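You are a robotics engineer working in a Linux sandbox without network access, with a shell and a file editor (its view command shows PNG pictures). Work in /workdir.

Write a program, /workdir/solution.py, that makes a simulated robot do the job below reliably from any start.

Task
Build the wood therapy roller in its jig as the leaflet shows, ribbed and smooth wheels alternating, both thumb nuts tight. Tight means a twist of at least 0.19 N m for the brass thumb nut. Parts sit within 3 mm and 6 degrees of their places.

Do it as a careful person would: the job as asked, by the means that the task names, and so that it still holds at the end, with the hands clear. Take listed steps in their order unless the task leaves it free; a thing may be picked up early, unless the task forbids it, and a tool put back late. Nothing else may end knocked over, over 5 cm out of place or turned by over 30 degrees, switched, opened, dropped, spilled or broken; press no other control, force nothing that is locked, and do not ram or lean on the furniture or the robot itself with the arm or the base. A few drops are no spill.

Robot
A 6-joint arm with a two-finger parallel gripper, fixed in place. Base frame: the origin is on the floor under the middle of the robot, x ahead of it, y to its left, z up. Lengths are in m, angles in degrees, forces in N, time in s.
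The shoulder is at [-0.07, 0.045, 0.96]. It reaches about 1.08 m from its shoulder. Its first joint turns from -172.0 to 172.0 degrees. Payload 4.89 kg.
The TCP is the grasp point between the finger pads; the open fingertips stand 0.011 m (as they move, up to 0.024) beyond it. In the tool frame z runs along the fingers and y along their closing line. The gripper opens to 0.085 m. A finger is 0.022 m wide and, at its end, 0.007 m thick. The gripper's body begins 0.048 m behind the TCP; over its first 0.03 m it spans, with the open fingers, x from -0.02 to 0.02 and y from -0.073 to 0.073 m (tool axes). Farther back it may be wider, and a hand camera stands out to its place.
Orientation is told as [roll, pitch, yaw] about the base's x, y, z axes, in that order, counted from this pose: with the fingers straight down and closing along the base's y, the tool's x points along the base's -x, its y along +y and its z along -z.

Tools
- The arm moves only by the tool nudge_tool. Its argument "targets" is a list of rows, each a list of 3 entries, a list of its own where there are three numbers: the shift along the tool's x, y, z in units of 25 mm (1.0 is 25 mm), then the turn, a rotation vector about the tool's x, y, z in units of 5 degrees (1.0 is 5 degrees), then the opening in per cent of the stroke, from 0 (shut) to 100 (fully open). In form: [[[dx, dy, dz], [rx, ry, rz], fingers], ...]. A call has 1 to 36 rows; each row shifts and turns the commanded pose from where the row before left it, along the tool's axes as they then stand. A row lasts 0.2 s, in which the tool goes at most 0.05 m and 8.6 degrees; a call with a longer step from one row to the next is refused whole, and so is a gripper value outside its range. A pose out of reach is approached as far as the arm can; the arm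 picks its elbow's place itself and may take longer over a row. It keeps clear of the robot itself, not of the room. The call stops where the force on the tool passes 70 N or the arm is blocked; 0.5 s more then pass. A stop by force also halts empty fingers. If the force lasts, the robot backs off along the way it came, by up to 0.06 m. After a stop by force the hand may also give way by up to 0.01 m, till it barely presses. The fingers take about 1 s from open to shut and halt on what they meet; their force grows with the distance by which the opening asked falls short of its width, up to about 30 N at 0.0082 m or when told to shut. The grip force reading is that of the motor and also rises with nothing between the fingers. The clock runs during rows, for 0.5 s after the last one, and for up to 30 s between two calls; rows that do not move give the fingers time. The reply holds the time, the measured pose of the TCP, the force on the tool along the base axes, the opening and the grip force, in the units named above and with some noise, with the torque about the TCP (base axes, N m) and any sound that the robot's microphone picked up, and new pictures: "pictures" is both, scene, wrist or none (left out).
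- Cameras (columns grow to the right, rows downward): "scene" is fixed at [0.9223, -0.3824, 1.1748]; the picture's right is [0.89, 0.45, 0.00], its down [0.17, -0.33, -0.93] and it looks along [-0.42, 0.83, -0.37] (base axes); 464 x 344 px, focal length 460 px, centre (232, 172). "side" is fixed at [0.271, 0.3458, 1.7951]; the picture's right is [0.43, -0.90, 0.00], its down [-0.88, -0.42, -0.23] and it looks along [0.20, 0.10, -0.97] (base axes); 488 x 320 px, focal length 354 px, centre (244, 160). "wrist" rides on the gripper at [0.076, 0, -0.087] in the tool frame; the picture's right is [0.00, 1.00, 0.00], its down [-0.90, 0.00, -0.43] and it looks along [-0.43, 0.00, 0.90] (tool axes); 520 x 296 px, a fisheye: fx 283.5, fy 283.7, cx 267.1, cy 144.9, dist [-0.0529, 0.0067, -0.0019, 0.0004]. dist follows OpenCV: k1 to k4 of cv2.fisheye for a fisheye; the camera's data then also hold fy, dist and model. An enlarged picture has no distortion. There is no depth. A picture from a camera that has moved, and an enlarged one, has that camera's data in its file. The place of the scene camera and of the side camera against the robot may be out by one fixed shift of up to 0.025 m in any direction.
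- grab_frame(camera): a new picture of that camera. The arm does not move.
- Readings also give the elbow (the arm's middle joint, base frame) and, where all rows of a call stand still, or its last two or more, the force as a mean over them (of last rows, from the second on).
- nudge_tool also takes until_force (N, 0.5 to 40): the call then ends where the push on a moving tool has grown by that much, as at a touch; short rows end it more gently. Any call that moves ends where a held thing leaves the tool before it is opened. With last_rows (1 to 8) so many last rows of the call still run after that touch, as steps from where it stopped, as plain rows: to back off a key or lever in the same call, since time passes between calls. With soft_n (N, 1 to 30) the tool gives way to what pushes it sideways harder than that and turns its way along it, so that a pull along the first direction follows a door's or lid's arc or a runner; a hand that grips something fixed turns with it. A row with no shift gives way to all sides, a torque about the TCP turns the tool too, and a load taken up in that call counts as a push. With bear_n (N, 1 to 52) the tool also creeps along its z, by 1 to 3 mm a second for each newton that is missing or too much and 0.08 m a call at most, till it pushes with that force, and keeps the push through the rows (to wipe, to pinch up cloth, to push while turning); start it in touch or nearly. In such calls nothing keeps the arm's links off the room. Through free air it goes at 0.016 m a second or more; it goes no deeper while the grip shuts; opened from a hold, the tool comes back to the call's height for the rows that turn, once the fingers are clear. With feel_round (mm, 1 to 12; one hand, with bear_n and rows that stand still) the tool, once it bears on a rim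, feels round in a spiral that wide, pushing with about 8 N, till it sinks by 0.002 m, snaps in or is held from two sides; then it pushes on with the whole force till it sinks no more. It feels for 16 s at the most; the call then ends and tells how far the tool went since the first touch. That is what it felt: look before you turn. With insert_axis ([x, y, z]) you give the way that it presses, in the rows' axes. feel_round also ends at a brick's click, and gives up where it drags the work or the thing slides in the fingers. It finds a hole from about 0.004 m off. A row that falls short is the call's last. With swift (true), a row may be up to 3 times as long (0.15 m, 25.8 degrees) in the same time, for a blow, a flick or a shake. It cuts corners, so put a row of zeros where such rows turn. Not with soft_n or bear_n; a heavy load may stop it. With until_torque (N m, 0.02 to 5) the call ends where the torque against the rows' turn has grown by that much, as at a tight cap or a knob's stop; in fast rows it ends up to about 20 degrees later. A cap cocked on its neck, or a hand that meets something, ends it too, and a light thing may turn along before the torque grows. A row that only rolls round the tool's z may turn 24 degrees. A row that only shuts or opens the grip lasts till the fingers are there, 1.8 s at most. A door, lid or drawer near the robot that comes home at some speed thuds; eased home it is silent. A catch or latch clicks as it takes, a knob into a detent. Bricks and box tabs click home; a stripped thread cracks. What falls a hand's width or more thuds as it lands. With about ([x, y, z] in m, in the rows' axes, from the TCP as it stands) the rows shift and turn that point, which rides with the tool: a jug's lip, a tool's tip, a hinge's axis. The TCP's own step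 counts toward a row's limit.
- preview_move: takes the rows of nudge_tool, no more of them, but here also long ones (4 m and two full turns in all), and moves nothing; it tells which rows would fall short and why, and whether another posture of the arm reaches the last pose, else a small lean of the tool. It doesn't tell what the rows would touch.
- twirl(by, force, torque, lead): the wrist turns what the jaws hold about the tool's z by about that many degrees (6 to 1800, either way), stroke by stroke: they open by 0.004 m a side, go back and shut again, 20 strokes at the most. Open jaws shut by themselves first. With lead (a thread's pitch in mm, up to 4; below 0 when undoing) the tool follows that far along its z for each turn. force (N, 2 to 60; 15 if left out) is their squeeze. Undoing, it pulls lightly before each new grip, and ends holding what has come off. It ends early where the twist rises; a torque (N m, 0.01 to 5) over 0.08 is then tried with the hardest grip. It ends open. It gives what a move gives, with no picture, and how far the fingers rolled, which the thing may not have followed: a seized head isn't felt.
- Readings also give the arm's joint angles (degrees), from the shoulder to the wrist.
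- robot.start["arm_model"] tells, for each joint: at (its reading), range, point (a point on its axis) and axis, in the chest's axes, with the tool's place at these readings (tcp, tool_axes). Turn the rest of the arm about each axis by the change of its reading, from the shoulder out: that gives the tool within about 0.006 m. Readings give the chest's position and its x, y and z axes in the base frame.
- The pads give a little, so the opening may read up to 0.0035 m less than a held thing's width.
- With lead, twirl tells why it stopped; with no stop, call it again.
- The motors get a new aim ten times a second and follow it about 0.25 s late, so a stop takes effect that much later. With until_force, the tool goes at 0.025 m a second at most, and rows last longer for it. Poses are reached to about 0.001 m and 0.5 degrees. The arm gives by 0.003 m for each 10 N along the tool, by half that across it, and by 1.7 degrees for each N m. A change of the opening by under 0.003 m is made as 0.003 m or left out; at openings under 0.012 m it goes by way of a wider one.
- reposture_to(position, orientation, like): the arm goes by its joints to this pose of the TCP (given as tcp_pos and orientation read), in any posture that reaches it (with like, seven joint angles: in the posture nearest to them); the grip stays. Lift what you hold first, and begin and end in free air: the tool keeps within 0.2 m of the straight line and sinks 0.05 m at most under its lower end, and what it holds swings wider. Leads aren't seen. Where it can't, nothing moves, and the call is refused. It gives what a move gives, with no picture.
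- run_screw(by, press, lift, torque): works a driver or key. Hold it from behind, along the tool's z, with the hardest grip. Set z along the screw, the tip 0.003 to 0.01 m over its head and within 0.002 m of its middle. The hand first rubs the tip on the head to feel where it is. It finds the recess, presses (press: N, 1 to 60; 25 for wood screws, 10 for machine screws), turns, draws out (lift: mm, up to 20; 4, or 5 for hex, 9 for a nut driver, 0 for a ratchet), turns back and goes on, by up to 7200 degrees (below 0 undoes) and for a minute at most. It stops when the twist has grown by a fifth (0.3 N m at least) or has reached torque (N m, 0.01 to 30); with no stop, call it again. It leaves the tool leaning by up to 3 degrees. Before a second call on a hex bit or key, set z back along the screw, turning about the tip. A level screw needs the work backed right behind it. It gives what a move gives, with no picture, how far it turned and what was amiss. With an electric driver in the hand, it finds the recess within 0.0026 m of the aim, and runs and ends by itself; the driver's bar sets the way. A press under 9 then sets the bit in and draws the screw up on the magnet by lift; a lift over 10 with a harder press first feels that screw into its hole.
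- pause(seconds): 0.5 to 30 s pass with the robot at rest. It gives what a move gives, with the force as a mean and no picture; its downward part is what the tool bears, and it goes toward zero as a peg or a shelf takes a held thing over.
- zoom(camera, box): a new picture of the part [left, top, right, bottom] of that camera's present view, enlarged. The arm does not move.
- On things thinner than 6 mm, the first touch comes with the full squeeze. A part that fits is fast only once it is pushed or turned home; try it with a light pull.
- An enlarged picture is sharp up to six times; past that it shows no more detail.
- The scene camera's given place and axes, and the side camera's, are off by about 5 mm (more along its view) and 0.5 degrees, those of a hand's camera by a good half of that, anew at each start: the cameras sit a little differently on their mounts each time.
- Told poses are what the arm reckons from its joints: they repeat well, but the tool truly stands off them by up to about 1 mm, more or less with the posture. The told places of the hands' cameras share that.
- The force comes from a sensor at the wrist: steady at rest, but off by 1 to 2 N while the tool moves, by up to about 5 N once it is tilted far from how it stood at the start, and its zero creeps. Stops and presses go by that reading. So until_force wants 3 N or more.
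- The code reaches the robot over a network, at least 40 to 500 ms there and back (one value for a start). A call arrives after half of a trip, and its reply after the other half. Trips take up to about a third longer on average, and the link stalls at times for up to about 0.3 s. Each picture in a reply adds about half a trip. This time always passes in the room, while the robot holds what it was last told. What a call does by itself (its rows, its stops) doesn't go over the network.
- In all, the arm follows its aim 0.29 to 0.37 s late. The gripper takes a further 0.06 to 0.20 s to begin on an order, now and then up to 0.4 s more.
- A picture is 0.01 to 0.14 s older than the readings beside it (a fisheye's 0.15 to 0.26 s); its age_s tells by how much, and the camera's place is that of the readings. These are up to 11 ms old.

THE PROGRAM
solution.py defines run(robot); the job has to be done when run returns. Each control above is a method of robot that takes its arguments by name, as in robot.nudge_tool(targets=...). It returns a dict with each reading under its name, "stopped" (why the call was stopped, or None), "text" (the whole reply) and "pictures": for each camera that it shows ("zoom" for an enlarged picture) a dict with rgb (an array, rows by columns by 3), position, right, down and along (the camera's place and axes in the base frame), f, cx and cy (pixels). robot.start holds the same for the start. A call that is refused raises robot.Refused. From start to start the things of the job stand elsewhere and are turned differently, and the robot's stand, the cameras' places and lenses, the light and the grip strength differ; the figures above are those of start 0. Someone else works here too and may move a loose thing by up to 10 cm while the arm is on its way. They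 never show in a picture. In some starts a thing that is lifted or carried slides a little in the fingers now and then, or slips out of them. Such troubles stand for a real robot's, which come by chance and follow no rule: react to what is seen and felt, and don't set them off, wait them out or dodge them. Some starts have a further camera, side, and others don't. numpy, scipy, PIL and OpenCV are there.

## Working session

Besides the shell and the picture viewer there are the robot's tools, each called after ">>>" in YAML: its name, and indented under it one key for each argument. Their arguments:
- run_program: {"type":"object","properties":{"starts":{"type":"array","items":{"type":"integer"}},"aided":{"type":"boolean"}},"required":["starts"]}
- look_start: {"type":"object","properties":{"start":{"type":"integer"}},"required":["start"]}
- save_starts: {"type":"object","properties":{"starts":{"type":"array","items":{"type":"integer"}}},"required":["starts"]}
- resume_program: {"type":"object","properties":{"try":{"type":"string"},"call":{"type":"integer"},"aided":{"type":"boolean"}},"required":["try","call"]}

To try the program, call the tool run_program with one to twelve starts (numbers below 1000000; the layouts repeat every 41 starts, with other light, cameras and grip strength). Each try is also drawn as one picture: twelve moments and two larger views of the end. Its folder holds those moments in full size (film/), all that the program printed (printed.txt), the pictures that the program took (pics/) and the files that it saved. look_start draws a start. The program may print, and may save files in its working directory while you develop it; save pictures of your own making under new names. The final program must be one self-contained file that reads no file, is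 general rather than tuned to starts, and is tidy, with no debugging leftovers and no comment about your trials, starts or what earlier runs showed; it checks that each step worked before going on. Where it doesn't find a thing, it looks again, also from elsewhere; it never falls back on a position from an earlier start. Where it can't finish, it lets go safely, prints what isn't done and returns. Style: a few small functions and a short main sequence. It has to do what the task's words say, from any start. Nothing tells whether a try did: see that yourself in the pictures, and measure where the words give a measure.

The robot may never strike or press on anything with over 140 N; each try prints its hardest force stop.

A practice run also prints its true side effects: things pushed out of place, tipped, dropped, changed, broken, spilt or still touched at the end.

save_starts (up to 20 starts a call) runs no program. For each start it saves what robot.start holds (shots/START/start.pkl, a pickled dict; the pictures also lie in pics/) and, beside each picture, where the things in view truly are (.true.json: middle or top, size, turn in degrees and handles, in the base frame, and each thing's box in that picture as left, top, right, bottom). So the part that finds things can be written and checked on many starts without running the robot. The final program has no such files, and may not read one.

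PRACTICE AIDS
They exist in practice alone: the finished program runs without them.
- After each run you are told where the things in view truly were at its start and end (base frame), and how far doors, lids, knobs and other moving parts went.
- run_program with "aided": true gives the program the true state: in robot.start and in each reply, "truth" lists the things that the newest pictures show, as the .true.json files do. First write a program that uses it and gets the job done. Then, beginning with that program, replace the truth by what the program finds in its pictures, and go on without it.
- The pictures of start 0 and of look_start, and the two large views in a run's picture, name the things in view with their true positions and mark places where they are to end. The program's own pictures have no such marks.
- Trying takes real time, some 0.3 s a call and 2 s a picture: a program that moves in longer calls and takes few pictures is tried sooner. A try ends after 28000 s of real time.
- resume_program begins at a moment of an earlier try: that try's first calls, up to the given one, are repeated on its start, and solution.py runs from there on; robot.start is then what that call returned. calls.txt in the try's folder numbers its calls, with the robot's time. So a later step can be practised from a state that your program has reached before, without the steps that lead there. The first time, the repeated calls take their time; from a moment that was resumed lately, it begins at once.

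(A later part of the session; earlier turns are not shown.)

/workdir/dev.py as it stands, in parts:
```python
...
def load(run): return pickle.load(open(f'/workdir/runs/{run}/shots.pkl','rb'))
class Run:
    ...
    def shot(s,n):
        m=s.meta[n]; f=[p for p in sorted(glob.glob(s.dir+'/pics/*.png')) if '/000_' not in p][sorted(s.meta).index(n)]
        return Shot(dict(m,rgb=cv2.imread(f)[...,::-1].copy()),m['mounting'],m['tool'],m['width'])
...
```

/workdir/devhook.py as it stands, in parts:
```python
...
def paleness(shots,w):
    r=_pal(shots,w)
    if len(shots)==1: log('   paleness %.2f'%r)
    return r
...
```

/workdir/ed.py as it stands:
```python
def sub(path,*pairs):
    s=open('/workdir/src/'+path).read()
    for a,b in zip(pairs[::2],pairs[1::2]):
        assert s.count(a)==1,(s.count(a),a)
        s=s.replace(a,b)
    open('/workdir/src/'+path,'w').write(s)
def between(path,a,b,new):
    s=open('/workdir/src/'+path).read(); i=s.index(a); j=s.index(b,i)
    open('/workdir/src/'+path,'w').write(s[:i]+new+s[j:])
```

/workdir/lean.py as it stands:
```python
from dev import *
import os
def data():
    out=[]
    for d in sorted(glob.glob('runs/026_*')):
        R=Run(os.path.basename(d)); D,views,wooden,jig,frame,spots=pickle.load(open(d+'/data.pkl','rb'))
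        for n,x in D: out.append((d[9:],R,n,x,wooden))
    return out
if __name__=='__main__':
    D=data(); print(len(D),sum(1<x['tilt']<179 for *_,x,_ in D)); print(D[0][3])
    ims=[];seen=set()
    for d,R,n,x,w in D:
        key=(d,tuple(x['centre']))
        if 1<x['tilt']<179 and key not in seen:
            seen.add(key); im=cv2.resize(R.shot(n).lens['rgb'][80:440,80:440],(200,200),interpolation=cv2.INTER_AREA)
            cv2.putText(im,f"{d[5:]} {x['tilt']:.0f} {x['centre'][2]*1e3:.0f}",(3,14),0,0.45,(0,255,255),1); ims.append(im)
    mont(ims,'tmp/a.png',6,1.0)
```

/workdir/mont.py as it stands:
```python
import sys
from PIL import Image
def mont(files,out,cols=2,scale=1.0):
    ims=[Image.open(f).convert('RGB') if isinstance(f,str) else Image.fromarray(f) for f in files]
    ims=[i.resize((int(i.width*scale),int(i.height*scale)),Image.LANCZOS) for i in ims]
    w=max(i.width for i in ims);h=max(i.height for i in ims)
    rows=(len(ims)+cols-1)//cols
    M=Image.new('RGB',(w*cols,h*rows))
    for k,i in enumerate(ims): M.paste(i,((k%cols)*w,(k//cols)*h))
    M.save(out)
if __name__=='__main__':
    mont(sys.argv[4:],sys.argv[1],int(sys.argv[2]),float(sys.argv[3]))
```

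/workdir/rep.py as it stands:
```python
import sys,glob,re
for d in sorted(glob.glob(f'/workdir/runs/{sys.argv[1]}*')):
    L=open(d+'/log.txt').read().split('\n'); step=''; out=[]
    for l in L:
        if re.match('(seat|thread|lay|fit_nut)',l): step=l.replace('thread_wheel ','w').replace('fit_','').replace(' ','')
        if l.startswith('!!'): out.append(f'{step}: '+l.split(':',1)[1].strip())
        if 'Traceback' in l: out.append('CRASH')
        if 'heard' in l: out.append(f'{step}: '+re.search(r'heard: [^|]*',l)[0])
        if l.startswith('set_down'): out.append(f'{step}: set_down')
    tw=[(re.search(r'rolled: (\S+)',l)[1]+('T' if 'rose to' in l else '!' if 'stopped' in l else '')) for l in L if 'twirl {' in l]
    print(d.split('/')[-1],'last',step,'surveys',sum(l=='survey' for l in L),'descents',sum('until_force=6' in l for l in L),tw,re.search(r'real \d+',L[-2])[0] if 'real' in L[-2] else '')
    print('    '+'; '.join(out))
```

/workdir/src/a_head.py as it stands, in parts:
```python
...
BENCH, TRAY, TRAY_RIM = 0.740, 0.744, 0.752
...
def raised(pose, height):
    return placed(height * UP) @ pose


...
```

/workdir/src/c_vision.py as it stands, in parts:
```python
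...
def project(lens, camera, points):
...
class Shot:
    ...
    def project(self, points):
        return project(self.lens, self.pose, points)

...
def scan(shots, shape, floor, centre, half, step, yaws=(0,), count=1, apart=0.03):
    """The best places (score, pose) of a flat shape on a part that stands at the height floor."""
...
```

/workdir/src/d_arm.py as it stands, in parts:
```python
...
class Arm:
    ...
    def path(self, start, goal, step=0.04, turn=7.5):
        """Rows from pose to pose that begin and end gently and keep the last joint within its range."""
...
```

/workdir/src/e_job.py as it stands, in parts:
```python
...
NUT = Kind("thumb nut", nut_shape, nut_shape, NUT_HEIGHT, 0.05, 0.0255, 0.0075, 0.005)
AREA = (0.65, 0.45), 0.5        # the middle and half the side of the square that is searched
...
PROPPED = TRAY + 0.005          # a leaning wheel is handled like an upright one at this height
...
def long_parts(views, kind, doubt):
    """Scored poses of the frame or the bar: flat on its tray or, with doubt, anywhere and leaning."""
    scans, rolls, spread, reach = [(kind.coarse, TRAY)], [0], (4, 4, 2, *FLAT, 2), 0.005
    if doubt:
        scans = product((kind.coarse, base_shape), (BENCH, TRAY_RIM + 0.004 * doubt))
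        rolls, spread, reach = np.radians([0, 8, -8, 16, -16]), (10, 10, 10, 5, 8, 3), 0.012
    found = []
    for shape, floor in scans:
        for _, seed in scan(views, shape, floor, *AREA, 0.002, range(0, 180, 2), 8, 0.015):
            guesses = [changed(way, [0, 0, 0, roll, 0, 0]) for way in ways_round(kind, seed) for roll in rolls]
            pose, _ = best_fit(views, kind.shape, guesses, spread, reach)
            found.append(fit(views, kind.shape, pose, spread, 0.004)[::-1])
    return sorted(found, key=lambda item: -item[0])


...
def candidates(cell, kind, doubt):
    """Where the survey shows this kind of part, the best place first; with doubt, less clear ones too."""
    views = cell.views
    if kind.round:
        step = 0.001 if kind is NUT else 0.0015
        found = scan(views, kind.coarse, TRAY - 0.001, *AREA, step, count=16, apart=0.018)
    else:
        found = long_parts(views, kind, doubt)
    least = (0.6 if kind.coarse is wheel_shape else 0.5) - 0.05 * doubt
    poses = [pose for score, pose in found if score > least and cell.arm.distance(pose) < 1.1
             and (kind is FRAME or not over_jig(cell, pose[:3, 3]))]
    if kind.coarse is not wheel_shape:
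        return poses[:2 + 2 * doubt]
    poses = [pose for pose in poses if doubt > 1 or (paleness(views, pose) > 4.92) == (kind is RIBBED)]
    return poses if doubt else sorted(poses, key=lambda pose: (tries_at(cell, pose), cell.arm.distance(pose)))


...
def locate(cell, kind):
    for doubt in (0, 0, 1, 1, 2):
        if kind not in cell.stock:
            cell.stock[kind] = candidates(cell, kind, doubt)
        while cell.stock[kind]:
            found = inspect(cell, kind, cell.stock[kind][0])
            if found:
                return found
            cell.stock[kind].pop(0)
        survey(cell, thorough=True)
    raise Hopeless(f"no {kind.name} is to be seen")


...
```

>>> run_program:
  starts: [3,6,9,14,17,19]
  aided: true

```text
start 3: the program ran to its end; ended at 869 s after 559 calls; force stops 0; side effects: none; picture: runs/027_start3/film.png
truly, at the start (base frame, m): roller jig middle [0.685, 0.466, 0.751], turned 70.0 degrees; roller frame middle [0.878, 0.279, 0.805], turned 53.0 degrees; side bar middle [0.929, 0.24, 0.751], turned 53.0 degrees; ribbed pale wheel middle [0.543, 0.662, 0.754], turned -9.0 degrees; smooth dark wheel middle [0.407, 0.624, 0.754], turned -45.0 degrees; ribbed pale wheel middle [0.57, 0.767, 0.754], turned -51.0 degrees; smooth dark wheel middle [0.7, 0.779, 0.75], turned -112.0 degrees; ribbed pale wheel middle [0.511, 0.52, 0.754], turned -45.0 degrees; smooth dark wheel middle [0.668, 0.677, 0.754], turned -45.0 degrees; ribbed pale wheel middle [0.459, 0.572, 0.754], turned -45.0 degrees; smooth dark wheel middle [0.511, 0.729, 0.754], turned -45.0 degrees; ribbed pale wheel middle [0.616, 0.624, 0.754], turned -45.0 degrees; smooth dark wheel middle [0.459, 0.677, 0.754], turned -45.0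 degrees; ribbed pale wheel middle [0.616, 0.729, 0.754], turned -45.0 degrees; smooth dark wheel middle [0.564, 0.572, 0.754], turned -45.0 degrees; brass thumb nut middle [0.949, 0.174, 0.751], turned -37.0 degrees
truly, at the end (base frame, m): roller jig middle [0.685, 0.466, 0.751], turned 70.0 degrees; roller frame middle [0.686, 0.467, 0.816], turned 71.0 degrees; side bar middle [0.929, 0.24, 0.751], turned 53.0 degrees; ribbed pale wheel middle [0.695, 0.491, 0.799], turned 3.0 degrees; smooth dark wheel middle [0.695, 0.491, 0.779], turned 29.0 degrees; ribbed pale wheel middle [0.694, 0.492, 0.839], turned -37.0 degrees; smooth dark wheel middle [0.678, 0.443, 0.839], turned 9.0 degrees; ribbed pale wheel middle [0.712, 0.541, 0.779], turned -68.0 degrees; smooth dark wheel middle [0.695, 0.492, 0.819], turned 18.0 degrees; ribbed pale wheel middle [0.677, 0.442, 0.779], turned -36.0 degrees; smooth dark wheel middle [0.712, 0.541, 0.799], turned 35.0 degrees; ribbed pale wheel middle [0.678, 0.443, 0.819], turned 35.0 degrees; smooth dark wheel middle [0.677, 0.442, 0.799], turned 35.0 degrees; ribbed pale wheel middle [0.712, 0.54, 0.819], turned -32.0 degrees; smooth dark wheel middle [0.385, 0.6, 0.76], turned 22.0 degrees; brass thumb nut middle [0.949, 0.174, 0.751], turned -37.0 degrees
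hopeless no smooth wheel is to be seen

start 6: the program ran to its end; ended at 856 s after 456 calls; force stops 0; side effects: none; picture: runs/027_start6/film.png
truly, at the start (base frame, m): roller jig middle [0.552, 0.489, 0.751], turned -43.0 degrees; roller frame middle [0.741, 0.316, 0.805], turned 30.0 degrees; side bar middle [0.774, 0.26, 0.751], turned 30.0 degrees; ribbed pale wheel middle [0.344, 0.649, 0.754], turned 86.0 degrees; smooth dark wheel middle [0.233, 0.651, 0.754], turned -43.0 degrees; ribbed pale wheel middle [0.385, 0.812, 0.754], turned -43.0 degrees; smooth dark wheel middle [0.416, 0.729, 0.754], turned 136.0 degrees; ribbed pale wheel middle [0.349, 0.538, 0.754], turned 36.0 degrees; smooth dark wheel middle [0.493, 0.711, 0.754], turned -43.0 degrees; ribbed pale wheel middle [0.287, 0.6, 0.754], turned -43.0 degrees; smooth dark wheel middle [0.33, 0.782, 0.754], turned -24.0 degrees; ribbed pale wheel middle [0.442, 0.657, 0.754], turned -43.0 degrees; smooth dark wheel middle [0.283, 0.705, 0.754], turned -43.0 degrees; ribbed pale wheel middle [0.519, 0.81, 0.75], turned -54.0 degrees; smooth dark wheel middle [0.391, 0.603, 0.754], turned -43.0 degrees; brass thumb nut middle [0.767, 0.191, 0.751], turned -60.0 degrees
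truly, at the end (base frame, m): roller jig middle [0.552, 0.489, 0.751], turned -43.0 degrees; roller frame middle [0.551, 0.489, 0.816], turned 138.0 degrees; side bar middle [0.774, 0.26, 0.751], turned 30.0 degrees; ribbed pale wheel middle [0.532, 0.507, 0.799], turned 5.0 degrees; smooth dark wheel middle [0.532, 0.507, 0.779], turned -17.0 degrees; ribbed pale wheel middle [0.494, 0.542, 0.819], turned 87.0 degrees; smooth dark wheel middle [0.494, 0.543, 0.799], turned -152.0 degrees; ribbed pale wheel middle [0.571, 0.472, 0.779], turned 73.0 degrees; smooth dark wheel middle [0.571, 0.472, 0.839], turned -94.0 degrees; ribbed pale wheel middle [0.494, 0.542, 0.779], turned 92.0 degrees; smooth dark wheel middle [0.532, 0.507, 0.819], turned 153.0 degrees; ribbed pale wheel middle [0.571, 0.471, 0.819], turned -78.0 degrees; smooth dark wheel middle [0.57, 0.472, 0.799], turned 165.0 degrees; ribbed pale wheel middle [0.533, 0.507, 0.839], turned -116.0 degrees; smooth dark wheel middle [0.494, 0.542, 0.839], turned 102.0 degrees; brass thumb nut middle [0.767, 0.191, 0.751], turned -60.0 degrees

start 9: the program ran to its end; ended at 848 s after 557 calls; force stops 0; side effects: none; picture: runs/027_start9/film.png
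truly, at the start (base frame, m): roller jig middle [0.61, 0.506, 0.751], turned 14.0 degrees; roller frame middle [0.747, 0.307, 0.805], turned 44.0 degrees; side bar middle [0.792, 0.26, 0.751], turned 44.0 degrees; ribbed pale wheel middle [0.405, 0.66, 0.754], turned -45.0 degrees; smooth dark wheel middle [0.301, 0.66, 0.754], turned -45.0 degrees; ribbed pale wheel middle [0.457, 0.817, 0.754], turned -45.0 degrees; smooth dark wheel middle [0.457, 0.712, 0.754], turned -45.0 degrees; ribbed pale wheel middle [0.405, 0.555, 0.754], turned -45.0 degrees; smooth dark wheel middle [0.562, 0.712, 0.754], turned -45.0 degrees; ribbed pale wheel middle [0.353, 0.607, 0.754], turned -45.0 degrees; smooth dark wheel middle [0.405, 0.764, 0.754], turned -45.0 degrees; ribbed pale wheel middle [0.51, 0.66, 0.754], turned -45.0 degrees; smooth dark wheel middle [0.353, 0.712, 0.754], turned -45.0 degrees; ribbed pale wheel middle [0.51, 0.764, 0.754], turned -45.0 degrees; smooth dark wheel middle [0.457, 0.607, 0.754], turned -45.0 degrees; brass thumb nut middle [0.802, 0.192, 0.751], turned -46.0 degrees
truly, at the end (base frame, m): roller jig middle [0.61, 0.506, 0.751], turned 14.0 degrees; roller frame middle [0.61, 0.507, 0.816], turned -165.0 degrees; side bar middle [0.792, 0.26, 0.751], turned 44.0 degrees; ribbed pale wheel middle [0.635, 0.513, 0.819], turned -93.0 degrees; smooth dark wheel middle [0.586, 0.5, 0.779], turned -120.0 degrees; ribbed pale wheel middle [0.586, 0.5, 0.839], turned -100.0 degrees; smooth dark wheel middle [0.586, 0.5, 0.819], turned -93.0 degrees; ribbed pale wheel middle [0.635, 0.513, 0.779], turned -29.0 degrees; smooth dark wheel middle [0.535, 0.487, 0.839], turned -35.0 degrees; ribbed pale wheel middle [0.535, 0.487, 0.779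], turned -23.0 degrees; smooth dark wheel middle [0.636, 0.514, 0.839], turned -22.0 degrees; ribbed pale wheel middle [0.586, 0.5, 0.799], turned -22.0 degrees; smooth dark wheel middle [0.535, 0.487, 0.799], turned -18.0 degrees; ribbed pale wheel middle [0.535, 0.487, 0.819], turned -90.0 degrees; smooth dark wheel middle [0.636, 0.513, 0.799], turned -102.0 degrees; brass thumb nut middle [0.802, 0.192, 0.751], turned -46.0 degrees

start 14: the program ran to its end; ended at 836 s after 458 calls; force stops 0; side effects: none; picture: runs/027_start14/film.png
truly, at the start (base frame, m): roller jig middle [0.604, 0.45, 0.751], turned 130.0 degrees; roller frame middle [0.751, 0.252, 0.805], turned 48.0 degrees; side bar middle [0.8, 0.208, 0.751], turned 48.0 degrees; ribbed pale wheel middle [0.37, 0.624, 0.754], turned -45.0 degrees; smooth dark wheel middle [0.265, 0.624, 0.754], turned -45.0 degrees; ribbed pale wheel middle [0.438, 0.779, 0.754], turned 35.0 degrees; smooth dark wheel middle [0.422, 0.677, 0.754], turned -45.0 degrees; ribbed pale wheel middle [0.37, 0.52, 0.754], turned -45.0 degrees; smooth dark wheel middle [0.564, 0.774, 0.75], turned 109.0 degrees; ribbed pale wheel middle [0.317, 0.572, 0.754], turned -45.0 degrees; smooth dark wheel middle [0.369, 0.751, 0.754], turned -143.0 degrees; ribbed pale wheel middle [0.521, 0.694, 0.754], turned 38.0 degrees; smooth dark wheel middle [0.33, 0.697, 0.754], turned 127.0 degrees; ribbed pale wheel middle [0.474, 0.729, 0.754], turned -45.0 degrees; smooth dark wheel middle [0.422, 0.572, 0.754], turned -45.0 degrees; brass thumb nut middle [0.815, 0.141, 0.751], turned -42.0 degrees
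truly, at the end (base frame, m): roller jig middle [0.604, 0.45, 0.751], turned 130.0 degrees; roller frame middle [0.603, 0.451, 0.816], turned 130.0 degrees; side bar middle [0.8, 0.208, 0.751], turned 48.0 degrees; ribbed pale wheel middle [0.587, 0.47, 0.799], turned 24.0 degrees; smooth dark wheel middle [0.587, 0.47, 0.779], turned 53.0 degrees; ribbed pale wheel middle [0.586, 0.471, 0.839], turned 111.0 degrees; smooth dark wheel middle [0.586, 0.471, 0.819], turned 23.0 degrees; ribbed pale wheel middle [0.62, 0.431, 0.779], turned -94.0 degrees; smooth dark wheel middle [0.553, 0.511, 0.839], turned -149.0 degrees; ribbed pale wheel middle [0.553, 0.51, 0.779], turned 15.0 degrees; smooth dark wheel middle [0.62, 0.431, 0.839], turned 29.0 degrees; ribbed pale wheel middle [0.621, 0.431, 0.819], turned -16.0 degrees; smooth dark wheel middle [0.554, 0.51, 0.799], turned 148.0 degrees; ribbed pale wheel middle [0.553, 0.51, 0.819], turned 5.0 degrees; smooth dark wheel middle [0.62, 0.431, 0.799], turned -40.0 degrees; brass thumb nut middle [0.815, 0.141, 0.751], turned -42.0 degrees

start 17: the program ran to its end; ended at 1003 s after 543 calls; force stops 0; side effects: none; picture: runs/027_start17/film.png
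truly, at the start (base frame, m): roller jig middle [0.683, 0.38, 0.751], turned -135.0 degrees; roller frame middle [0.851, 0.19, 0.805], turned 50.0 degrees; side bar middle [0.9, 0.148, 0.751], turned 50.0 degrees; ribbed pale wheel middle [0.526, 0.554, 0.754], turned -45.0 degrees; smooth dark wheel middle [0.414, 0.561, 0.754], turned -43.0 degrees; ribbed pale wheel middle [0.573, 0.733, 0.754], turned 137.0 degrees; smooth dark wheel middle [0.69, 0.696, 0.75], turned 38.0 degrees; ribbed pale wheel middle [0.523, 0.46, 0.754], turned -43.0 degrees; smooth dark wheel middle [0.674, 0.622, 0.754], turned -43.0 degrees; ribbed pale wheel middle [0.468, 0.51, 0.754], turned -43.0 degrees; smooth dark wheel middle [0.522, 0.691, 0.754], turned 52.0 degrees; ribbed pale wheel middle [0.569, 0.619, 0.754], turned 56.0 degrees; smooth dark wheel middle [0.465, 0.615, 0.754], turned -43.0 degrees; ribbed pale wheel middle [0.62, 0.673, 0.754], turned -43.0 degrees; smooth dark wheel middle [0.574, 0.498, 0.754], turned -123.0 degrees; brass thumb nut middle [0.917, 0.082, 0.751], turned -40.0 degrees
truly, at the end (base frame, m): roller jig middle [0.683, 0.38, 0.751], turned -136.0 degrees; roller frame middle [0.683, 0.382, 0.816], turned 45.0 degrees; side bar middle [0.9, 0.148, 0.751], turned 50.0 degrees; ribbed pale wheel middle [0.702, 0.4, 0.799], turned -21.0 degrees; smooth dark wheel middle [0.702, 0.4, 0.779], turned -1.0 degrees; ribbed pale wheel middle [0.702, 0.4, 0.839], turned 117.0 degrees; smooth dark wheel middle [0.738, 0.436, 0.839], turned 163.0 degrees; ribbed pale wheel middle [0.665, 0.364, 0.779], turned -20.0 degrees; smooth dark wheel middle [0.665, 0.363, 0.839], turned -100.0 degrees; ribbed pale wheel middle [0.739, 0.437, 0.779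], turned -125.0 degrees; smooth dark wheel middle [0.701, 0.4, 0.819], turned -173.0 degrees; ribbed pale wheel middle [0.665, 0.363, 0.819], turned 48.0 degrees; smooth dark wheel middle [0.665, 0.363, 0.799], turned 10.0 degrees; ribbed pale wheel middle [0.739, 0.436, 0.819], turned -49.0 degrees; smooth dark wheel middle [0.739, 0.437, 0.799], turned -133.0 degrees; brass thumb nut middle [0.917, 0.082, 0.751], turned -40.0 degrees

start 19: the program ran to its end; ended at 905 s after 501 calls; force stops 0; side effects: none; picture: runs/027_start19/film.png
truly, at the start (base frame, m): roller jig middle [0.586, 0.445, 0.751], turned 33.0 degrees; roller frame middle [0.76, 0.27, 0.805], turned 39.0 degrees; side bar middle [0.801, 0.219, 0.751], turned 39.0 degrees; ribbed pale wheel middle [0.405, 0.648, 0.754], turned 15.0 degrees; smooth dark wheel middle [0.265, 0.624, 0.754], turned -45.0 degrees; ribbed pale wheel middle [0.432, 0.781, 0.754], turned -40.0 degrees; smooth dark wheel middle [0.57, 0.623, 0.75], turned 66.0 degrees; ribbed pale wheel middle [0.37, 0.52, 0.754], turned -45.0 degrees; smooth dark wheel middle [0.527, 0.677, 0.754], turned -45.0 degrees; ribbed pale wheel middle [0.317, 0.572, 0.754], turned -45.0 degrees; smooth dark wheel middle [0.37, 0.729, 0.754], turned -45.0 degrees; ribbed pale wheel middle [0.474, 0.624, 0.754], turned -45.0 degrees; smooth dark wheel middle [0.317, 0.677, 0.754], turned -45.0 degrees; ribbed pale wheel middle [0.474, 0.729, 0.754], turned -45.0 degrees; smooth dark wheel middle [0.422, 0.572, 0.754], turned -45.0 degrees; brass thumb nut middle [0.805, 0.151, 0.751], turned -51.0 degrees
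truly, at the end (base frame, m): roller jig middle [0.586, 0.445, 0.751], turned 33.0 degrees; roller frame middle [0.585, 0.445, 0.816], turned -147.0 degrees; side bar middle [0.801, 0.219, 0.751], turned 39.0 degrees; ribbed pale wheel middle [0.52, 0.403, 0.779], turned 36.0 degrees; smooth dark wheel middle [0.608, 0.459, 0.799], turned -58.0 degrees; ribbed pale wheel middle [0.564, 0.43, 0.839], turned -52.0 degrees; smooth dark wheel middle [0.607, 0.46, 0.839], turned -40.0 degrees; ribbed pale wheel middle [0.608, 0.459, 0.779], turned -76.0 degrees; smooth dark wheel middle [0.52, 0.403, 0.839], turned -17.0 degrees; ribbed pale wheel middle [0.564, 0.431, 0.799], turned -99.0 degrees; smooth dark wheel middle [0.564, 0.431, 0.819], turned -129.0 degrees; ribbed pale wheel middle [0.607, 0.459, 0.819], turned -2.0 degrees; smooth dark wheel middle [0.519, 0.403, 0.799], turned -117.0 degrees; ribbed pale wheel middle [0.52, 0.403, 0.819], turned -80.0 degrees; smooth dark wheel middle [0.563, 0.431, 0.779], turned -147.0 degrees; brass thumb nut middle [0.805, 0.151, 0.751], turned -51.0 degrees
```

```bash
cd /workdir && python rep.py 027; grep -h "^TEST" runs/027_*/log.txt | cut -c1-200; awk '/^thread_wheel 3 3/,0' runs/027_start3/log.txt | grep -vE "^    #" | sed 's/_shape//; s/ pale wheel//; s/ dark wheel//; s/  */ /g' | cut -c1-150 | head -40
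```

```text
027_start14 last w33 surveys 7 descents 13 [] real 757
    w01: set_down; w02: set_down; w03: set_down; w11: set_down
027_start17 last w33 surveys 10 descents 13 [] real 866
    w01: set_down; w02: set_down; w22: heard: thud; w22: it slipped out of the fingers; w22: set_down; w33: set_down; w33: heard: thud; w33: the smooth wheel is not on its rod
027_start19 last w33 surveys 9 descents 18 [] real 805
    w01: set_down; w01: heard: thud; w01: it slipped out of the fingers; w01: it slipped out of the fingers; w01: set_down; w02: set_down; w02: the smooth wheel has been moved; w02: set_down
027_start3 last w33 surveys 12 descents 12 [] real 765
    w02: set_down; w03: set_down; w23: the ribbed wheel has been moved; w31: set_down; w33: no smooth wheel is to be seen
027_start6 last w33 surveys 7 descents 13 [] real 807
    w01: set_down; w02: set_down; w03: set_down; w32: set_down
027_start9 last w33 surveys 7 descents 34 [] real 870
    w01: set_down; w02: set_down; w03: set_down; w11: set_down
TEST [('smooth', [282, 532, 756], 31), ('ribbed', [352, 502, 758], 17), ('ribbed', [245, 604, 759], 19), ('smooth', [356, 585, 760], 27)]
TEST skip the smooth wheel has been moved
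TEST [('smooth', [487, 422, 757], 34), ('ribbed', [430, 477, 758], 33)]
TEST [('smooth', [331, 479, 756], 27), ('ribbed', [279, 536, 757], 27), ('ribbed', [376, 638, 765], 52), ('smooth', [244, 602, 759], 24)]
TEST skip it slipped out of the fingers
TEST [('smooth', [473, 486, 758], 36), ('ribbed', [448, 642, 762], 33), ('smooth', [385, 600, 760], 29)]
TEST [('smooth', [262, 555, 758], 39), ('ribbed', [334, 522, 758], 16), ('ribbed', [227, 625, 758], 16), ('smooth', [312, 636, 763], 45)]
TEST [('smooth', [317, 570, 757], 34), ('ribbed', [386, 536, 759], 18), ('ribbed', [281, 640, 759], 18), ('smooth', [396, 627, 763], 43)]
thread_wheel 3 3
 fit match smooth [494] [700.1 779.3 739.9 y-0.0 t0.0] q0.00 step [0. 0. 0.] true ribbed d=[-11.9 238.3] dz=-29.1 yaw-68 tilt0
 fit match smooth [494] [692.1 768.9 739.9 y0.0 t0.0] q0.00 step [0. 0. 0.] true ribbed d=[-19.9 227.9] dz=-29.1 yaw-68 tilt0
 leaning_wheel None
survey
 candidates []
survey
 candidates []
survey
 candidates []
survey
 candidates [(878, 178)]
 fit match smooth [545] [879.0 176.5 742.8 y-0.0 t0.0] q0.12 step [ 1. -2. -0.2] true brass thumb nut d=[-70. 2.5] dz=-1.2 yaw-37 tilt0
 fit match smooth [545] [876.2 172.0 743.4 y0.0 t0.0] q0.12 step [-0.2 1.5 0.4] true brass thumb nut d=[-72.8 -2. ] dz=-0.6 yaw-37 tilt0
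 leaning_wheel None
survey
!! FAILED in thread_wheel : no smooth wheel is to be seen
{'n': 559, 'nudge_tool': 604, '#nudge_tool': 318, 'grab_frame': 37, '#grab_frame': 61, 'zoom': 62, '#zoom': 101, 'preview_move': 14, '#preview_move': 
```

```bash
cd /workdir && grep -E "^(survey|thread|set_down|!!|   candidates|   leaning_wheel \[)" runs/027_start3/log.txt | cut -c1-140 | head -40 | tr '\n' ';' | cut -c1-1500; echo; python - <<'E'
from dev import *
R=Run('027_start3'); ns=[n for n in sorted(R.meta) if n>494][:6]; V=[R.shot(n) for n in ns]
c=np.array([0.385,0.600,0.76]); ims=[]
for s in V:
    u,v=s.project(c).astype(int); im=np.pad(s.lens['rgb'],((60,60),(60,60),(0,0)))
    ims.append(cv2.resize(im[max(v+15,0):v+105,max(u+15,0):u+105],(200,200),interpolation=cv2.INTER_CUBIC) if -40<u<560 and -40<v<330 else np.zeros((200,200,3),np.uint8))
for f in scan(V,wheel_shape,TRAY-0.001,c,0.06,0.0015,count=2,apart=0.018): print(f[0],f[1][:3,3],paleness(V,f[1]))
for s in V:
    print([ (round(float(f[0]),2),f[1][:2,3].round(3)) for f in scan([s],wheel_shape,TRAY-0.001,c,0.06,0.0015,count=1,apart=0.018)])
mont(ims,'tmp/a.png',6,1.0)
E
awk '/^thread_wheel 3 3/,0' runs/027_start17/log.txt | grep -A14 "thud" | sed 's/_shape//; s/ pale wheel//; s/ dark wheel//; s/  */ /g' | cut -c1-170|head -18;  awk '/^thread_wheel 3 3/,0' runs/027_start17/log.txt | grep -B10 "thud" | sed 's/_shape//; s/ pale wheel//; s/ dark wheel//; s/  */ /g' | cut -c1-170
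```

```text
survey;   candidates [(878, 279)];   candidates [(510, 519), (458, 572), (542, 662), (616, 624), (616, 729), (569, 768)];   candidates [(406, 624), (563, 572), (458, 676), (510, 729), (668, 676), (696, 776)];survey;thread_wheel 0 1;   candidates [(460, 573), (544, 662), (616, 624), (616, 729), (570, 768)];thread_wheel 0 2;   candidates [(472, 485), (460, 676), (510, 729), (668, 676), (698, 776)];   leaning_wheel [476.7 489.1 751.0 y-8.1 t33.0];survey;set_down;thread_wheel 0 3;   candidates [(448, 642), (544, 662), (616, 626), (569, 768)];   leaning_wheel [448.8 646.7 753.9 y-4.8 t32.1];survey;set_down;thread_wheel 1 1;   candidates [(460, 676), (510, 729), (668, 676), (698, 776)];thread_wheel 1 2;survey;   candidates [(542, 663), (616, 624), (617, 729), (570, 766)];thread_wheel 1 3;   candidates [(510, 729), (668, 676), (698, 776)];thread_wheel 2 1;thread_wheel 2 2;thread_wheel 2 3;!! FAILED in thread_wheel : the ribbed wheel has been moved;survey;thread_wheel 2 3;   candidates [(552, 705)];thread_wheel 3 1;   candidates [(696, 776)];survey;set_down;thread_wheel 3 2;   candidates [(569, 768)];thread_wheel 3 3;survey;   candidates [];

0.4823637306690216 [0.39 0.6  0.74] 4.2594943
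0.17122045159339905 [0.42 0.55 0.74] 5.0950766
[(0.56, array([0.39, 0.61]))]
[(0.75, array([0.39, 0.6 ]))]
[(0.57, array([0.39, 0.61]))]
[(0.55, array([0.38, 0.61]))]
[]
[(0.4, array([0.41, 0.6 ]))]
 #488 t914 rows9 g0 -> [739.8 437.9 922. ] [0.0, 0.0, 44.7] w16.0 F[-0.7, 0.2, 0.0] stopped in row 8: the held thing left the tool; the commanded pose is now the measured
 #489 t917 rows1 g65 -> [739.9 437.9 922.2] [-0.1, 0.0, 44.7] w56.0 F[-0.5, 0.1, -0.2] 
 #490 t918 rows3 g65 -> [739.9 438.2 946.7] [-0.1, 0.0, 44.7] w56.0 F[-0.5, 0.1, -0.2] 
 fit thread_wheel tips [491] [683.6 380.5 755.6 y44.4 t0.0] q0.96 step [-0.2 -0. -0. ] true roller frame d=[ 0.6 -1.5] dz=0.6 yaw45 tilt0
 paleness 4.67
 wheel_on_top False
 #492 t922 rows11 g100 -> [688.2 377.9 979.8] [0.1, 0.3, -15.6] w85.2 F[-0.5, 0.3, 0.0] 
 #494 t927 rows19 g100 -> [682.5 384.2 979.9] [-0.1, 0.0, 104.5] w85.2 F[-0.4, -0.1, 0.4] 
 paleness 4.73
 wheel_on_top False
 paleness 4.72
 wheel_on_top False
!! FAILED in thread_wheel : the smooth wheel is not on its rod
recover
 #496 t928 rows1 g100 -> [682.5 384.2 979.9] [-0.1, 0.0, 104.4] w85.2 F[-0.3, 0.2, 0.3] 
 #480 t901 rows13 g67 until_force=5 -> [574.9 623.7 820.6] [0.2, -0.1, 50.8] w57.2 F[-0.6, 0.4, 0.5] 
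 fit match smooth [481] [574.9 623.0 744.3 y50.4 t0.0] q1.00 step [-0.4 -0.2 0.2] true smooth d=[ 0.9 -1. ] dz=0.3 yaw61 tilt0
 fit match smooth [481] [574.9 623.1 744.2 y-0.0 t0.0] q0.94 step [-1.7 -1.2 0.1] true smooth d=[ 0.9 -0.9] dz=0.2 yaw61 tilt0
 fit look_again smooth [478, 481] [575.1 623.3 744.0 y50.4 t0.0] q0.91 step [-0.1 -0.1 -0.1] true smooth d=[ 1.1 -0.7] dz=0.0 yaw61 tilt0
 #482 t904 rows6 g67 until_force=5 -> [575.1 622.9 784.5] [0.2, 0.0, 50.3] w57.2 F[-0.2, 0.6, 0.8] 
 #483 t906 rows4 g67 until_force=5 -> [574.8 624.4 769.6] [-0.6, 0.0, 50.3] w57.2 F[-0.7, 0.2, 0.3] 
 #484 t908 rows1 g0 -> [574.8 624.4 769.7] [-0.5, 0.0, 50.3] w42.4 F[-0.4, 0.1, 0.5] 
 fit measure_held smooth [485] [574.0 623.6 744.2 y50.5 t0.0] q0.97 step [-0.4 0.4 0.1] true smooth d=[ 1. -0.4] dz=0.2 yaw60 tilt0
 #486 t910 rows5 g0 -> [574.8 624.2 798.8] [-0.5, 0.1, 50.3] w42.4 F[-0.2, 0.2, -0.3] 
 #487 t912 rows6 g0 -> [574.8 624.2 920.5] [-0.5, 0.1, 50.3] w42.4 F[-0.6, 0.0, -0.4] 
 #488 t914 rows9 g0 -> [739.8 437.9 922. ] [0.0, 0.0, 44.7] w16.0 F[-0.7, 0.2, 0.0] stopped in row 8: the held thing left the tool; the commanded pose is now the measured
```

View /workdir/tmp/a.png

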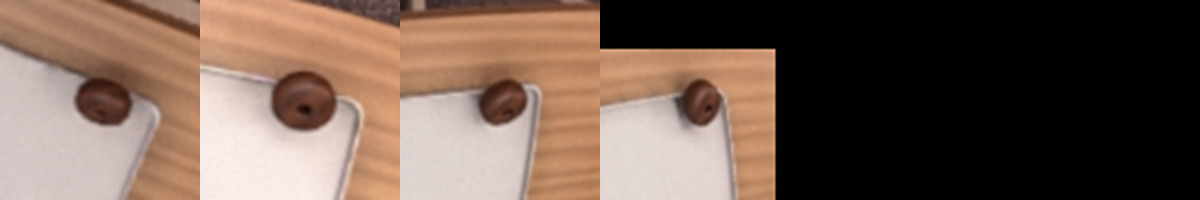

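```bash
cd /workdir && cat > t33.py <<'E'
from lean import *
res={}
for d in sorted(glob.glob('runs/026_*')):
    R=Run(os.path.basename(d)); DD,views,wooden,*_=pickle.load(open(d+'/data.pkl','rb')); V=[R.shot(n) for n in views]
    T={tuple(x['centre']):x for n,x in DD}
    for floor in (0.743,0.746,0.749):
        found=scan(V,wheel_shape,floor,*AREA,0.0015,count=24,apart=0.018)
        r=res.setdefault(floor,([],[],[]))
        for c,x in T.items():
            sc,p=min(found,key=lambda f:norm(f[1][:2,3]-c[:2])); e=norm(p[:2,3]-c[:2])*1e3
            if e<15: r[int(x['tilt']>1)].append(sc)
        r[2].append(sum(s>0.45 for s,p in found if min(norm(p[:2,3]-c[:2]) for c in T)>0.015))
for f,r in res.items(): print(f,'flat',np.sort(r[0])[:5],'lean',len(r[1]),np.sort(r[1])[:8],'junk>.45',r[2])
E
python t33.py; awk '/^thread_wheel/{s=$0} /until_force=6/{c[s]++} END{for(k in c) if(c[k]>1) print k,c[k]}' runs/027_start9/log.txt runs/027_start19/log.txt; awk '/^thread_wheel 1 1/,/^thread_wheel 1 3/' runs/027_start9/log.txt | grep -E "until_force=6|measure_held|leaning|tips" | sed 's/_shape//; s/ pale wheel//; s/ dark wheel//; s/  */ /g; s/stopped.*/STOP/' | cut -c1-150 | head -30
```

```text
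0.743 flat [0.63 0.66 0.66 0.67 0.67] lean 26 [0.51 0.53 0.53 0.54 0.59 0.6  0.63 0.63] junk>.45 [np.int64(7), np.int64(3), np.int64(7), np.int64(10), np.int64(8), np.int64(7), np.int64(5), np.int64(5)]
0.746 flat [0.4  0.62 0.65 0.66 0.66] lean 26 [0.58 0.58 0.59 0.59 0.63 0.63 0.66 0.66] junk>.45 [np.int64(8), np.int64(1), np.int64(5), np.int64(11), np.int64(4), np.int64(5), np.int64(4), np.int64(5)]
0.749 flat [0.41 0.59 0.59 0.6  0.6 ] lean 26 [0.61 0.61 0.61 0.63 0.63 0.65 0.67 0.67] junk>.45 [np.int64(5), np.int64(1), np.int64(4), np.int64(10), np.int64(2), np.int64(2), np.int64(3), np.int64(5)]
 9
thread_wheel 2 1 7
thread_wheel 2 2 2
thread_wheel 2 3 5
thread_wheel 0 1 7
thread_wheel 0 2 2
thread_wheel 3 1 2
thread_wheel 0 3 2
thread_wheel 3 2 2
thread_wheel 3 3 8
thread_wheel 1 1 2
thread_wheel 1 2 2
thread_wheel 1 3 2
 leaning_wheel [395.7 633.3 754.0 y-3.4 t41.5]
 leaning_wheel None
 fit measure_held smooth [320] [416.5 568.2 744.0 y127.9 t0.3] q0.86 step [-0.7 -0.1 -0.4] true smooth d=[ 0.5 -0.8] dz=-0.0 yaw7 tilt0
 fit measure_held smooth [325] [635.8 512.7 882.6 y13.9 t0.4] q0.72 step [-0. -0.3 -0.3] true smooth d=[-0.2 -0.3] dz=-0.4 yaw-107 tilt0
 fit measure_held smooth [325] [635.8 512.7 882.6 y13.9 t0.4] q0.72 step [-0. -0.4 3.7] true smooth d=[-0.2 -0.3] dz=-0.4 yaw-107 tilt0
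 fit measure_held smooth [325] [635.8 512.8 882.7 y13.9 t0.4] q0.74 step [-0. -0.3 -4.3] true smooth d=[-0.2 -0.2] dz=-0.3 yaw-107 tilt0
 #327 t534 rows9 g0 until_force=6 -> [636. 514.1 824.9] [-0.1, 0.1, 13.9] w42.8 F[-0.4, -0.2, 0.5] 
 fit thread_wheel tips [330] [609.8 507.0 755.2 y-166.1 t0.1] q0.82 step [ 0.4 -0.2 0. ] true roller frame d=[-0.2 -0. ] dz=0.2 yaw-166 tilt0
 leaning_wheel None
 fit measure_held bore [339] [508.1 659.3 744.1 y-14.3 t0.2] q1.00 step [-1.3 -0.1 -0. ] true ribbed d=[-1.9 0.3] dz=0.1 yaw-51 tilt1
 fit measure_held bore [344] [584.5 500.4 883.1 y13.7 t0.4] q1.00 step [-0. -0. 0.] true ribbed d=[-1.5 -0.6] dz=0.1 yaw-22 tilt1
 fit measure_held bore [344] [584.5 500.4 883.1 y13.7 t0.4] q1.00 step [-0. -0.1 4. ] true ribbed d=[-1.5 -0.6] dz=0.1 yaw-22 tilt1
 fit measure_held bore [344] [584.5 500.4 883.1 y13.7 t0.4] q1.00 step [-0. -0. -4.] true ribbed d=[-1.5 -0.6] dz=0.1 yaw-22 tilt1
 #348 t568 rows9 g0 until_force=6 -> [586. 501. 824.2] [-0.1, 0.3, 13.7] w41.7 F[0.2, 0.4, 0.0] 
 fit thread_wheel tips [351] [609.8 506.9 755.2 y-165.9 t0.1] q0.75 step [0. 0.1 0. ] true roller frame d=[-0.2 -0.1] dz=0.2 yaw-166 tilt0
```

```bash
cd /workdir && for s in 9 19; do echo == $s; awk '/^thread_wheel/{s=$0} /until_force=6/{c[s]++} END{for(k in c) if(c[k]>1) print k,c[k]}' runs/027_start$s/log.txt; done; awk '/^thread_wheel 2 1/,/^thread_wheel 2 2/' runs/027_start9/log.txt | grep -E "until_force=6|measure_held|leaning|tips" | grep -v "step \[.*[34]\.[0-9 ]*\]" | sed 's/_shape//; s/ pale wheel//; s/ dark wheel//; s/  */ /g; s/stopped.*/STOP/; s/measure_held/mh/' | cut -c1-130 | head -22; grep "tips_shape\|uprights" runs/027_start9/log.txt | sed 's/_shape//; s/  */ /g; s/true roller frame//' | cut -c1-130
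```

```text
== 9
 9
thread_wheel 2 1 6
thread_wheel 2 3 4
thread_wheel 0 1 6
== 19
 6
 leaning_wheel None
 fit mh bore [393] [404.7 658.4 743.9 y62.4 t0.0] q1.00 step [-0.8 -0.3 -0. ] true ribbed d=[-0.3 -1.6] dz=-0.1 yaw-45 tilt0
 fit mh bore [398] [636.3 513.8 882.9 y14.2 t0.7] q1.00 step [-0. 0. 0.] true ribbed d=[-0.7 -0.2] dz=-0.1 yaw-93 tilt0
 #400 t654 rows9 g0 until_force=6 -> [635.7 513.7 885.7] [0.1, 0.2, 14.2] w42.0 F[0.3, 0.1, 0.1] STOP
 fit mh bore [402] [635.2 513.1 863.9 y14.2 t0.4] q1.00 step [-0. -0. 0.1] true ribbed d=[-0.8 -0.9] dz=-0.1 yaw-93 tilt0
 #405 t658 rows9 g0 until_force=6 -> [635.4 513.9 885.9] [0.1, 0.2, 14.2] w42.0 F[0.6, 0.0, -0.9] STOP
 fit mh bore [407] [634.8 513.6 863.6 y14.2 t0.3] q1.00 step [-0. 0. 0.] true ribbed d=[-1.2 -0.4] dz=0.6 yaw-93 tilt0
 #409 t662 rows9 g0 until_force=6 -> [635.7 515.4 888.2] [0.1, 0.2, 14.2] w42.0 F[0.3, -0.2, 0.2] STOP
 fit mh bore [411] [635.1 515.2 866.6 y14.2 t0.6] q1.00 step [ 0. -0. 0.1] true ribbed d=[-0.9 -0.8] dz=0.6 yaw-93 tilt1
 #415 t667 rows9 g0 until_force=6 -> [636.7 511.1 888.6] [0.1, 0.2, 14.2] w42.0 F[0.2, -0.4, 0.5] STOP
 fit mh bore [417] [636.1 510.6 867.2 y14.2 t0.6] q1.00 step [ 0. -0. 0.1] true ribbed d=[-0.9 -0.4] dz=0.2 yaw-93 tilt1
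 #419 t671 rows9 g0 until_force=6 -> [637.6 514.3 888.6] [0.1, 0.2, 13.7] w42.0 F[0.2, -0.7, 0.4] STOP
 fit mh bore [421] [636.9 513.8 866.9 y13.7 t0.8] q1.00 step [ 0. -0. 0.1] true ribbed d=[-1.1 -0.2] dz=-0.1 yaw-94 tilt1
 #423 t676 rows9 g0 until_force=6 -> [634.3 513.2 834.7] [0.4, 0.0, 14.2] w42.0 F[0.3, -0.3, 0.6] STOP
 fit thread_wheel tips [426] [609.4 507.1 755.3 y-165.9 t0.1] q0.84 step [ 0.6 -0.4 -0. ] true roller frame d=[-0.6 0.1] dz=0.3 ya
 fit measure_frame uprights [71, 73] [610.4 506.1 754.8 y14.4 t0.2] q0.58 step [ 0.8 -0.2 -0.2]  d=[ 0.4 -0.9] dz=-0.2 yaw-166 til
 fit measure_frame uprights [71, 73] [610.3 506.3 755.0 y-165.7 t0.1] q0.70 step [-0.7 -0. 0. ]  d=[ 0.3 -0.7] dz=0.0 yaw-166 tilt
 fit thread_wheel tips [208] [609.1 506.2 755.1 y-165.8 t0.0] q0.83 step [ 0.9 -0.1 0.1]  d=[-0.9 -0.8] dz=0.1 yaw-166 tilt0
 fit thread_wheel tips [248] [609.5 506.6 755.2 y-165.9 t0.0] q0.85 step [-0.5 -0.3 0.1]  d=[-0.5 -0.4] dz=0.2 yaw-166 tilt0
 fit thread_wheel tips [290] [610.2 506.9 755.2 y-166.1 t0.1] q0.74 step [-0.8 -0.1 0.1]  d=[ 0.2 -0.1] dz=0.2 yaw-166 tilt0
 fit thread_wheel tips [330] [609.8 507.0 755.2 y-166.1 t0.1] q0.82 step [ 0.4 -0.2 0. ]  d=[-0.2 -0. ] dz=0.2 yaw-166 tilt0
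 fit thread_wheel tips [351] [609.8 506.9 755.2 y-165.9 t0.1] q0.75 step [0. 0.1 0. ]  d=[-0.2 -0.1] dz=0.2 yaw-166 tilt0
 fit thread_wheel tips [384] [610.2 506.8 755.3 y-165.9 t0.1] q0.72 step [-0.3 0.2 0. ]  d=[ 0.2 -0.2] dz=0.3 yaw-166 tilt0
 fit thread_wheel tips [426] [609.4 507.1 755.3 y-165.9 t0.1] q0.84 step [ 0.6 -0.4 -0. ]  d=[-0.6 0.1] dz=0.3 yaw-166 tilt0
 fit thread_wheel tips [445] [609.9 507.1 755.3 y-166.0 t0.1] q0.68 step [-0.5 0. 0. ]  d=[-0.1 0.1] dz=0.3 yaw-166 tilt0
 fit thread_wheel tips [484] [609.6 506.8 755.3 y-166.0 t0.1] q0.53 step [0.4 0.2 0. ]  d=[-0.4 0.8] dz=0.3 yaw-165 tilt0
 fit thread_wheel tips [504] [609.8 506.3 755.3 y-165.3 t0.1] q0.85 step [-0.1 0.6 -0. ]  d=[-0.2 -0.7] dz=0.3 yaw-165 tilt0
 fit thread_wheel tips [533] [610.0 506.1 755.3 y-165.3 t0.1] q0.84 step [-0.1 0.2 0. ]  d=[-0. -0.9] dz=0.3 yaw-165 tilt0
 fit thread_wheel tips [557] [610.2 506.4 755.4 y-165.3 t0.1] q0.76 step [-0.3 -0.2 0.1]  d=[ 0.2 -0.6] dz=0.4 yaw-165 tilt0
```

```bash
cd /workdir && python - <<'E'
from ed import *
between('e_job.py','''    views = cell.views
    if kind.round:''','''    least = (0.6''','''    views, floor = cell.views, TRAY - 0.001
    if kind.round:
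        step = 0.001 if kind is NUT else 0.0015
        found = scan(views, kind.coarse, floor, *AREA, step, count=16, apart=0.018)
        if doubt and kind is not NUT:       # a leaning wheel stands higher
            higher = scan(views, kind.coarse, PROPPED, *AREA, step, count=16, apart=0.018)
            found += [(score, raised(pose, floor - PROPPED)) for score, pose in higher]
    else:
        found = long_parts(views, kind, doubt)
    found.sort(key=lambda item: -item[0])
''')
sub('e_job.py','''    return sorted(found, key=lambda item: -item[0])
''','''    return found
''')
E
sed -n '/^def long_parts/,/^def match/p' src/e_job.py; grep -n "022_start" -l runs/022*/calls.txt; for s in 4 5 6 8; do grep -h "TEST DROP" runs/022_start$s/log.txt | cut -c1-220; cat runs/022_start$s/printed.txt; done
```

```text
def long_parts(views, kind, doubt):
    """Scored poses of the frame or the bar: flat on its tray or, with doubt, anywhere and leaning."""
    scans, rolls, spread, reach = [(kind.coarse, TRAY)], [0], (4, 4, 2, *FLAT, 2), 0.005
    if doubt:
        scans = product((kind.coarse, base_shape), (BENCH, TRAY_RIM + 0.004 * doubt))
        rolls, spread, reach = np.radians([0, 8, -8, 16, -16]), (10, 10, 10, 5, 8, 3), 0.012
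    found = []
    for shape, floor in scans:
        for _, seed in scan(views, shape, floor, *AREA, 0.002, range(0, 180, 2), 8, 0.015):
            guesses = [changed(way, [0, 0, 0, roll, 0, 0]) for way in ways_round(kind, seed) for roll in rolls]
            pose, _ = best_fit(views, kind.shape, guesses, spread, reach)
            found.append(fit(views, kind.shape, pose, spread, 0.004)[::-1])
    return found


def tries_at(cell, pose):
    return sum(norm((place - pose)[:2, 3]) < 0.012 for place in cell.tries)


def candidates(cell, kind, doubt):
    """Where the survey shows this kind of part, the best place first; with doubt, less clear ones too."""
    views, floor = cell.views, TRAY - 0.001
    if kind.round:
        step = 0.001 if kind is NUT else 0.0015
        found = scan(views, kind.coarse, floor, *AREA, step, count=16, apart=0.018)
        if doubt and kind is not NUT:       # a leaning wheel stands higher
            higher = scan(views, kind.coarse, PROPPED, *AREA, step, count=16, apart=0.018)
            found += [(score, raised(pose, floor - PROPPED)) for score, pose in higher]
    else:
        found = long_parts(views, kind, doubt)
    found.sort(key=lambda item: -item[0])
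    least = (0.6 if kind.coarse is wheel_shape else 0.5) - 0.05 * doubt
    poses = [pose for score, pose in found if score > least and cell.arm.distance(pose) < 1.1
             and (kind is FRAME or not over_jig(cell, pose[:3, 3]))]
    if kind.coarse is not wheel_shape:
        return poses[:2 + 2 * doubt]
    poses = [pose for pose in poses if doubt > 1 or (paleness(views, pose) > 4.92) == (kind is RIBBED)]
    return poses if doubt else sorted(poses, key=lambda pose: (tries_at(cell, pose), cell.arm.distance(pose)))


def match(kind, shot, guess):
TEST DROP ('seat_frame', ()) 15 24 [629.5 350.4] [('roller frame', [603, 253, 775], 85)]
hopeless no frame is to be seen
TEST DROP ('seat_frame', ()) 13 22 [649.2 433. ] [('roller frame', [616, 352, 767], 95)]
hopeless no frame is to be seen
TEST DROP ('seat_frame', ()) 4 17 [658.6 391.4] [('roller frame', [691, 372, 810], 8)]
TEST DROP ('seat_frame', ()) 15 29 [616.3 395.5] [('roller frame', [639, 372, 818], 4)]
```

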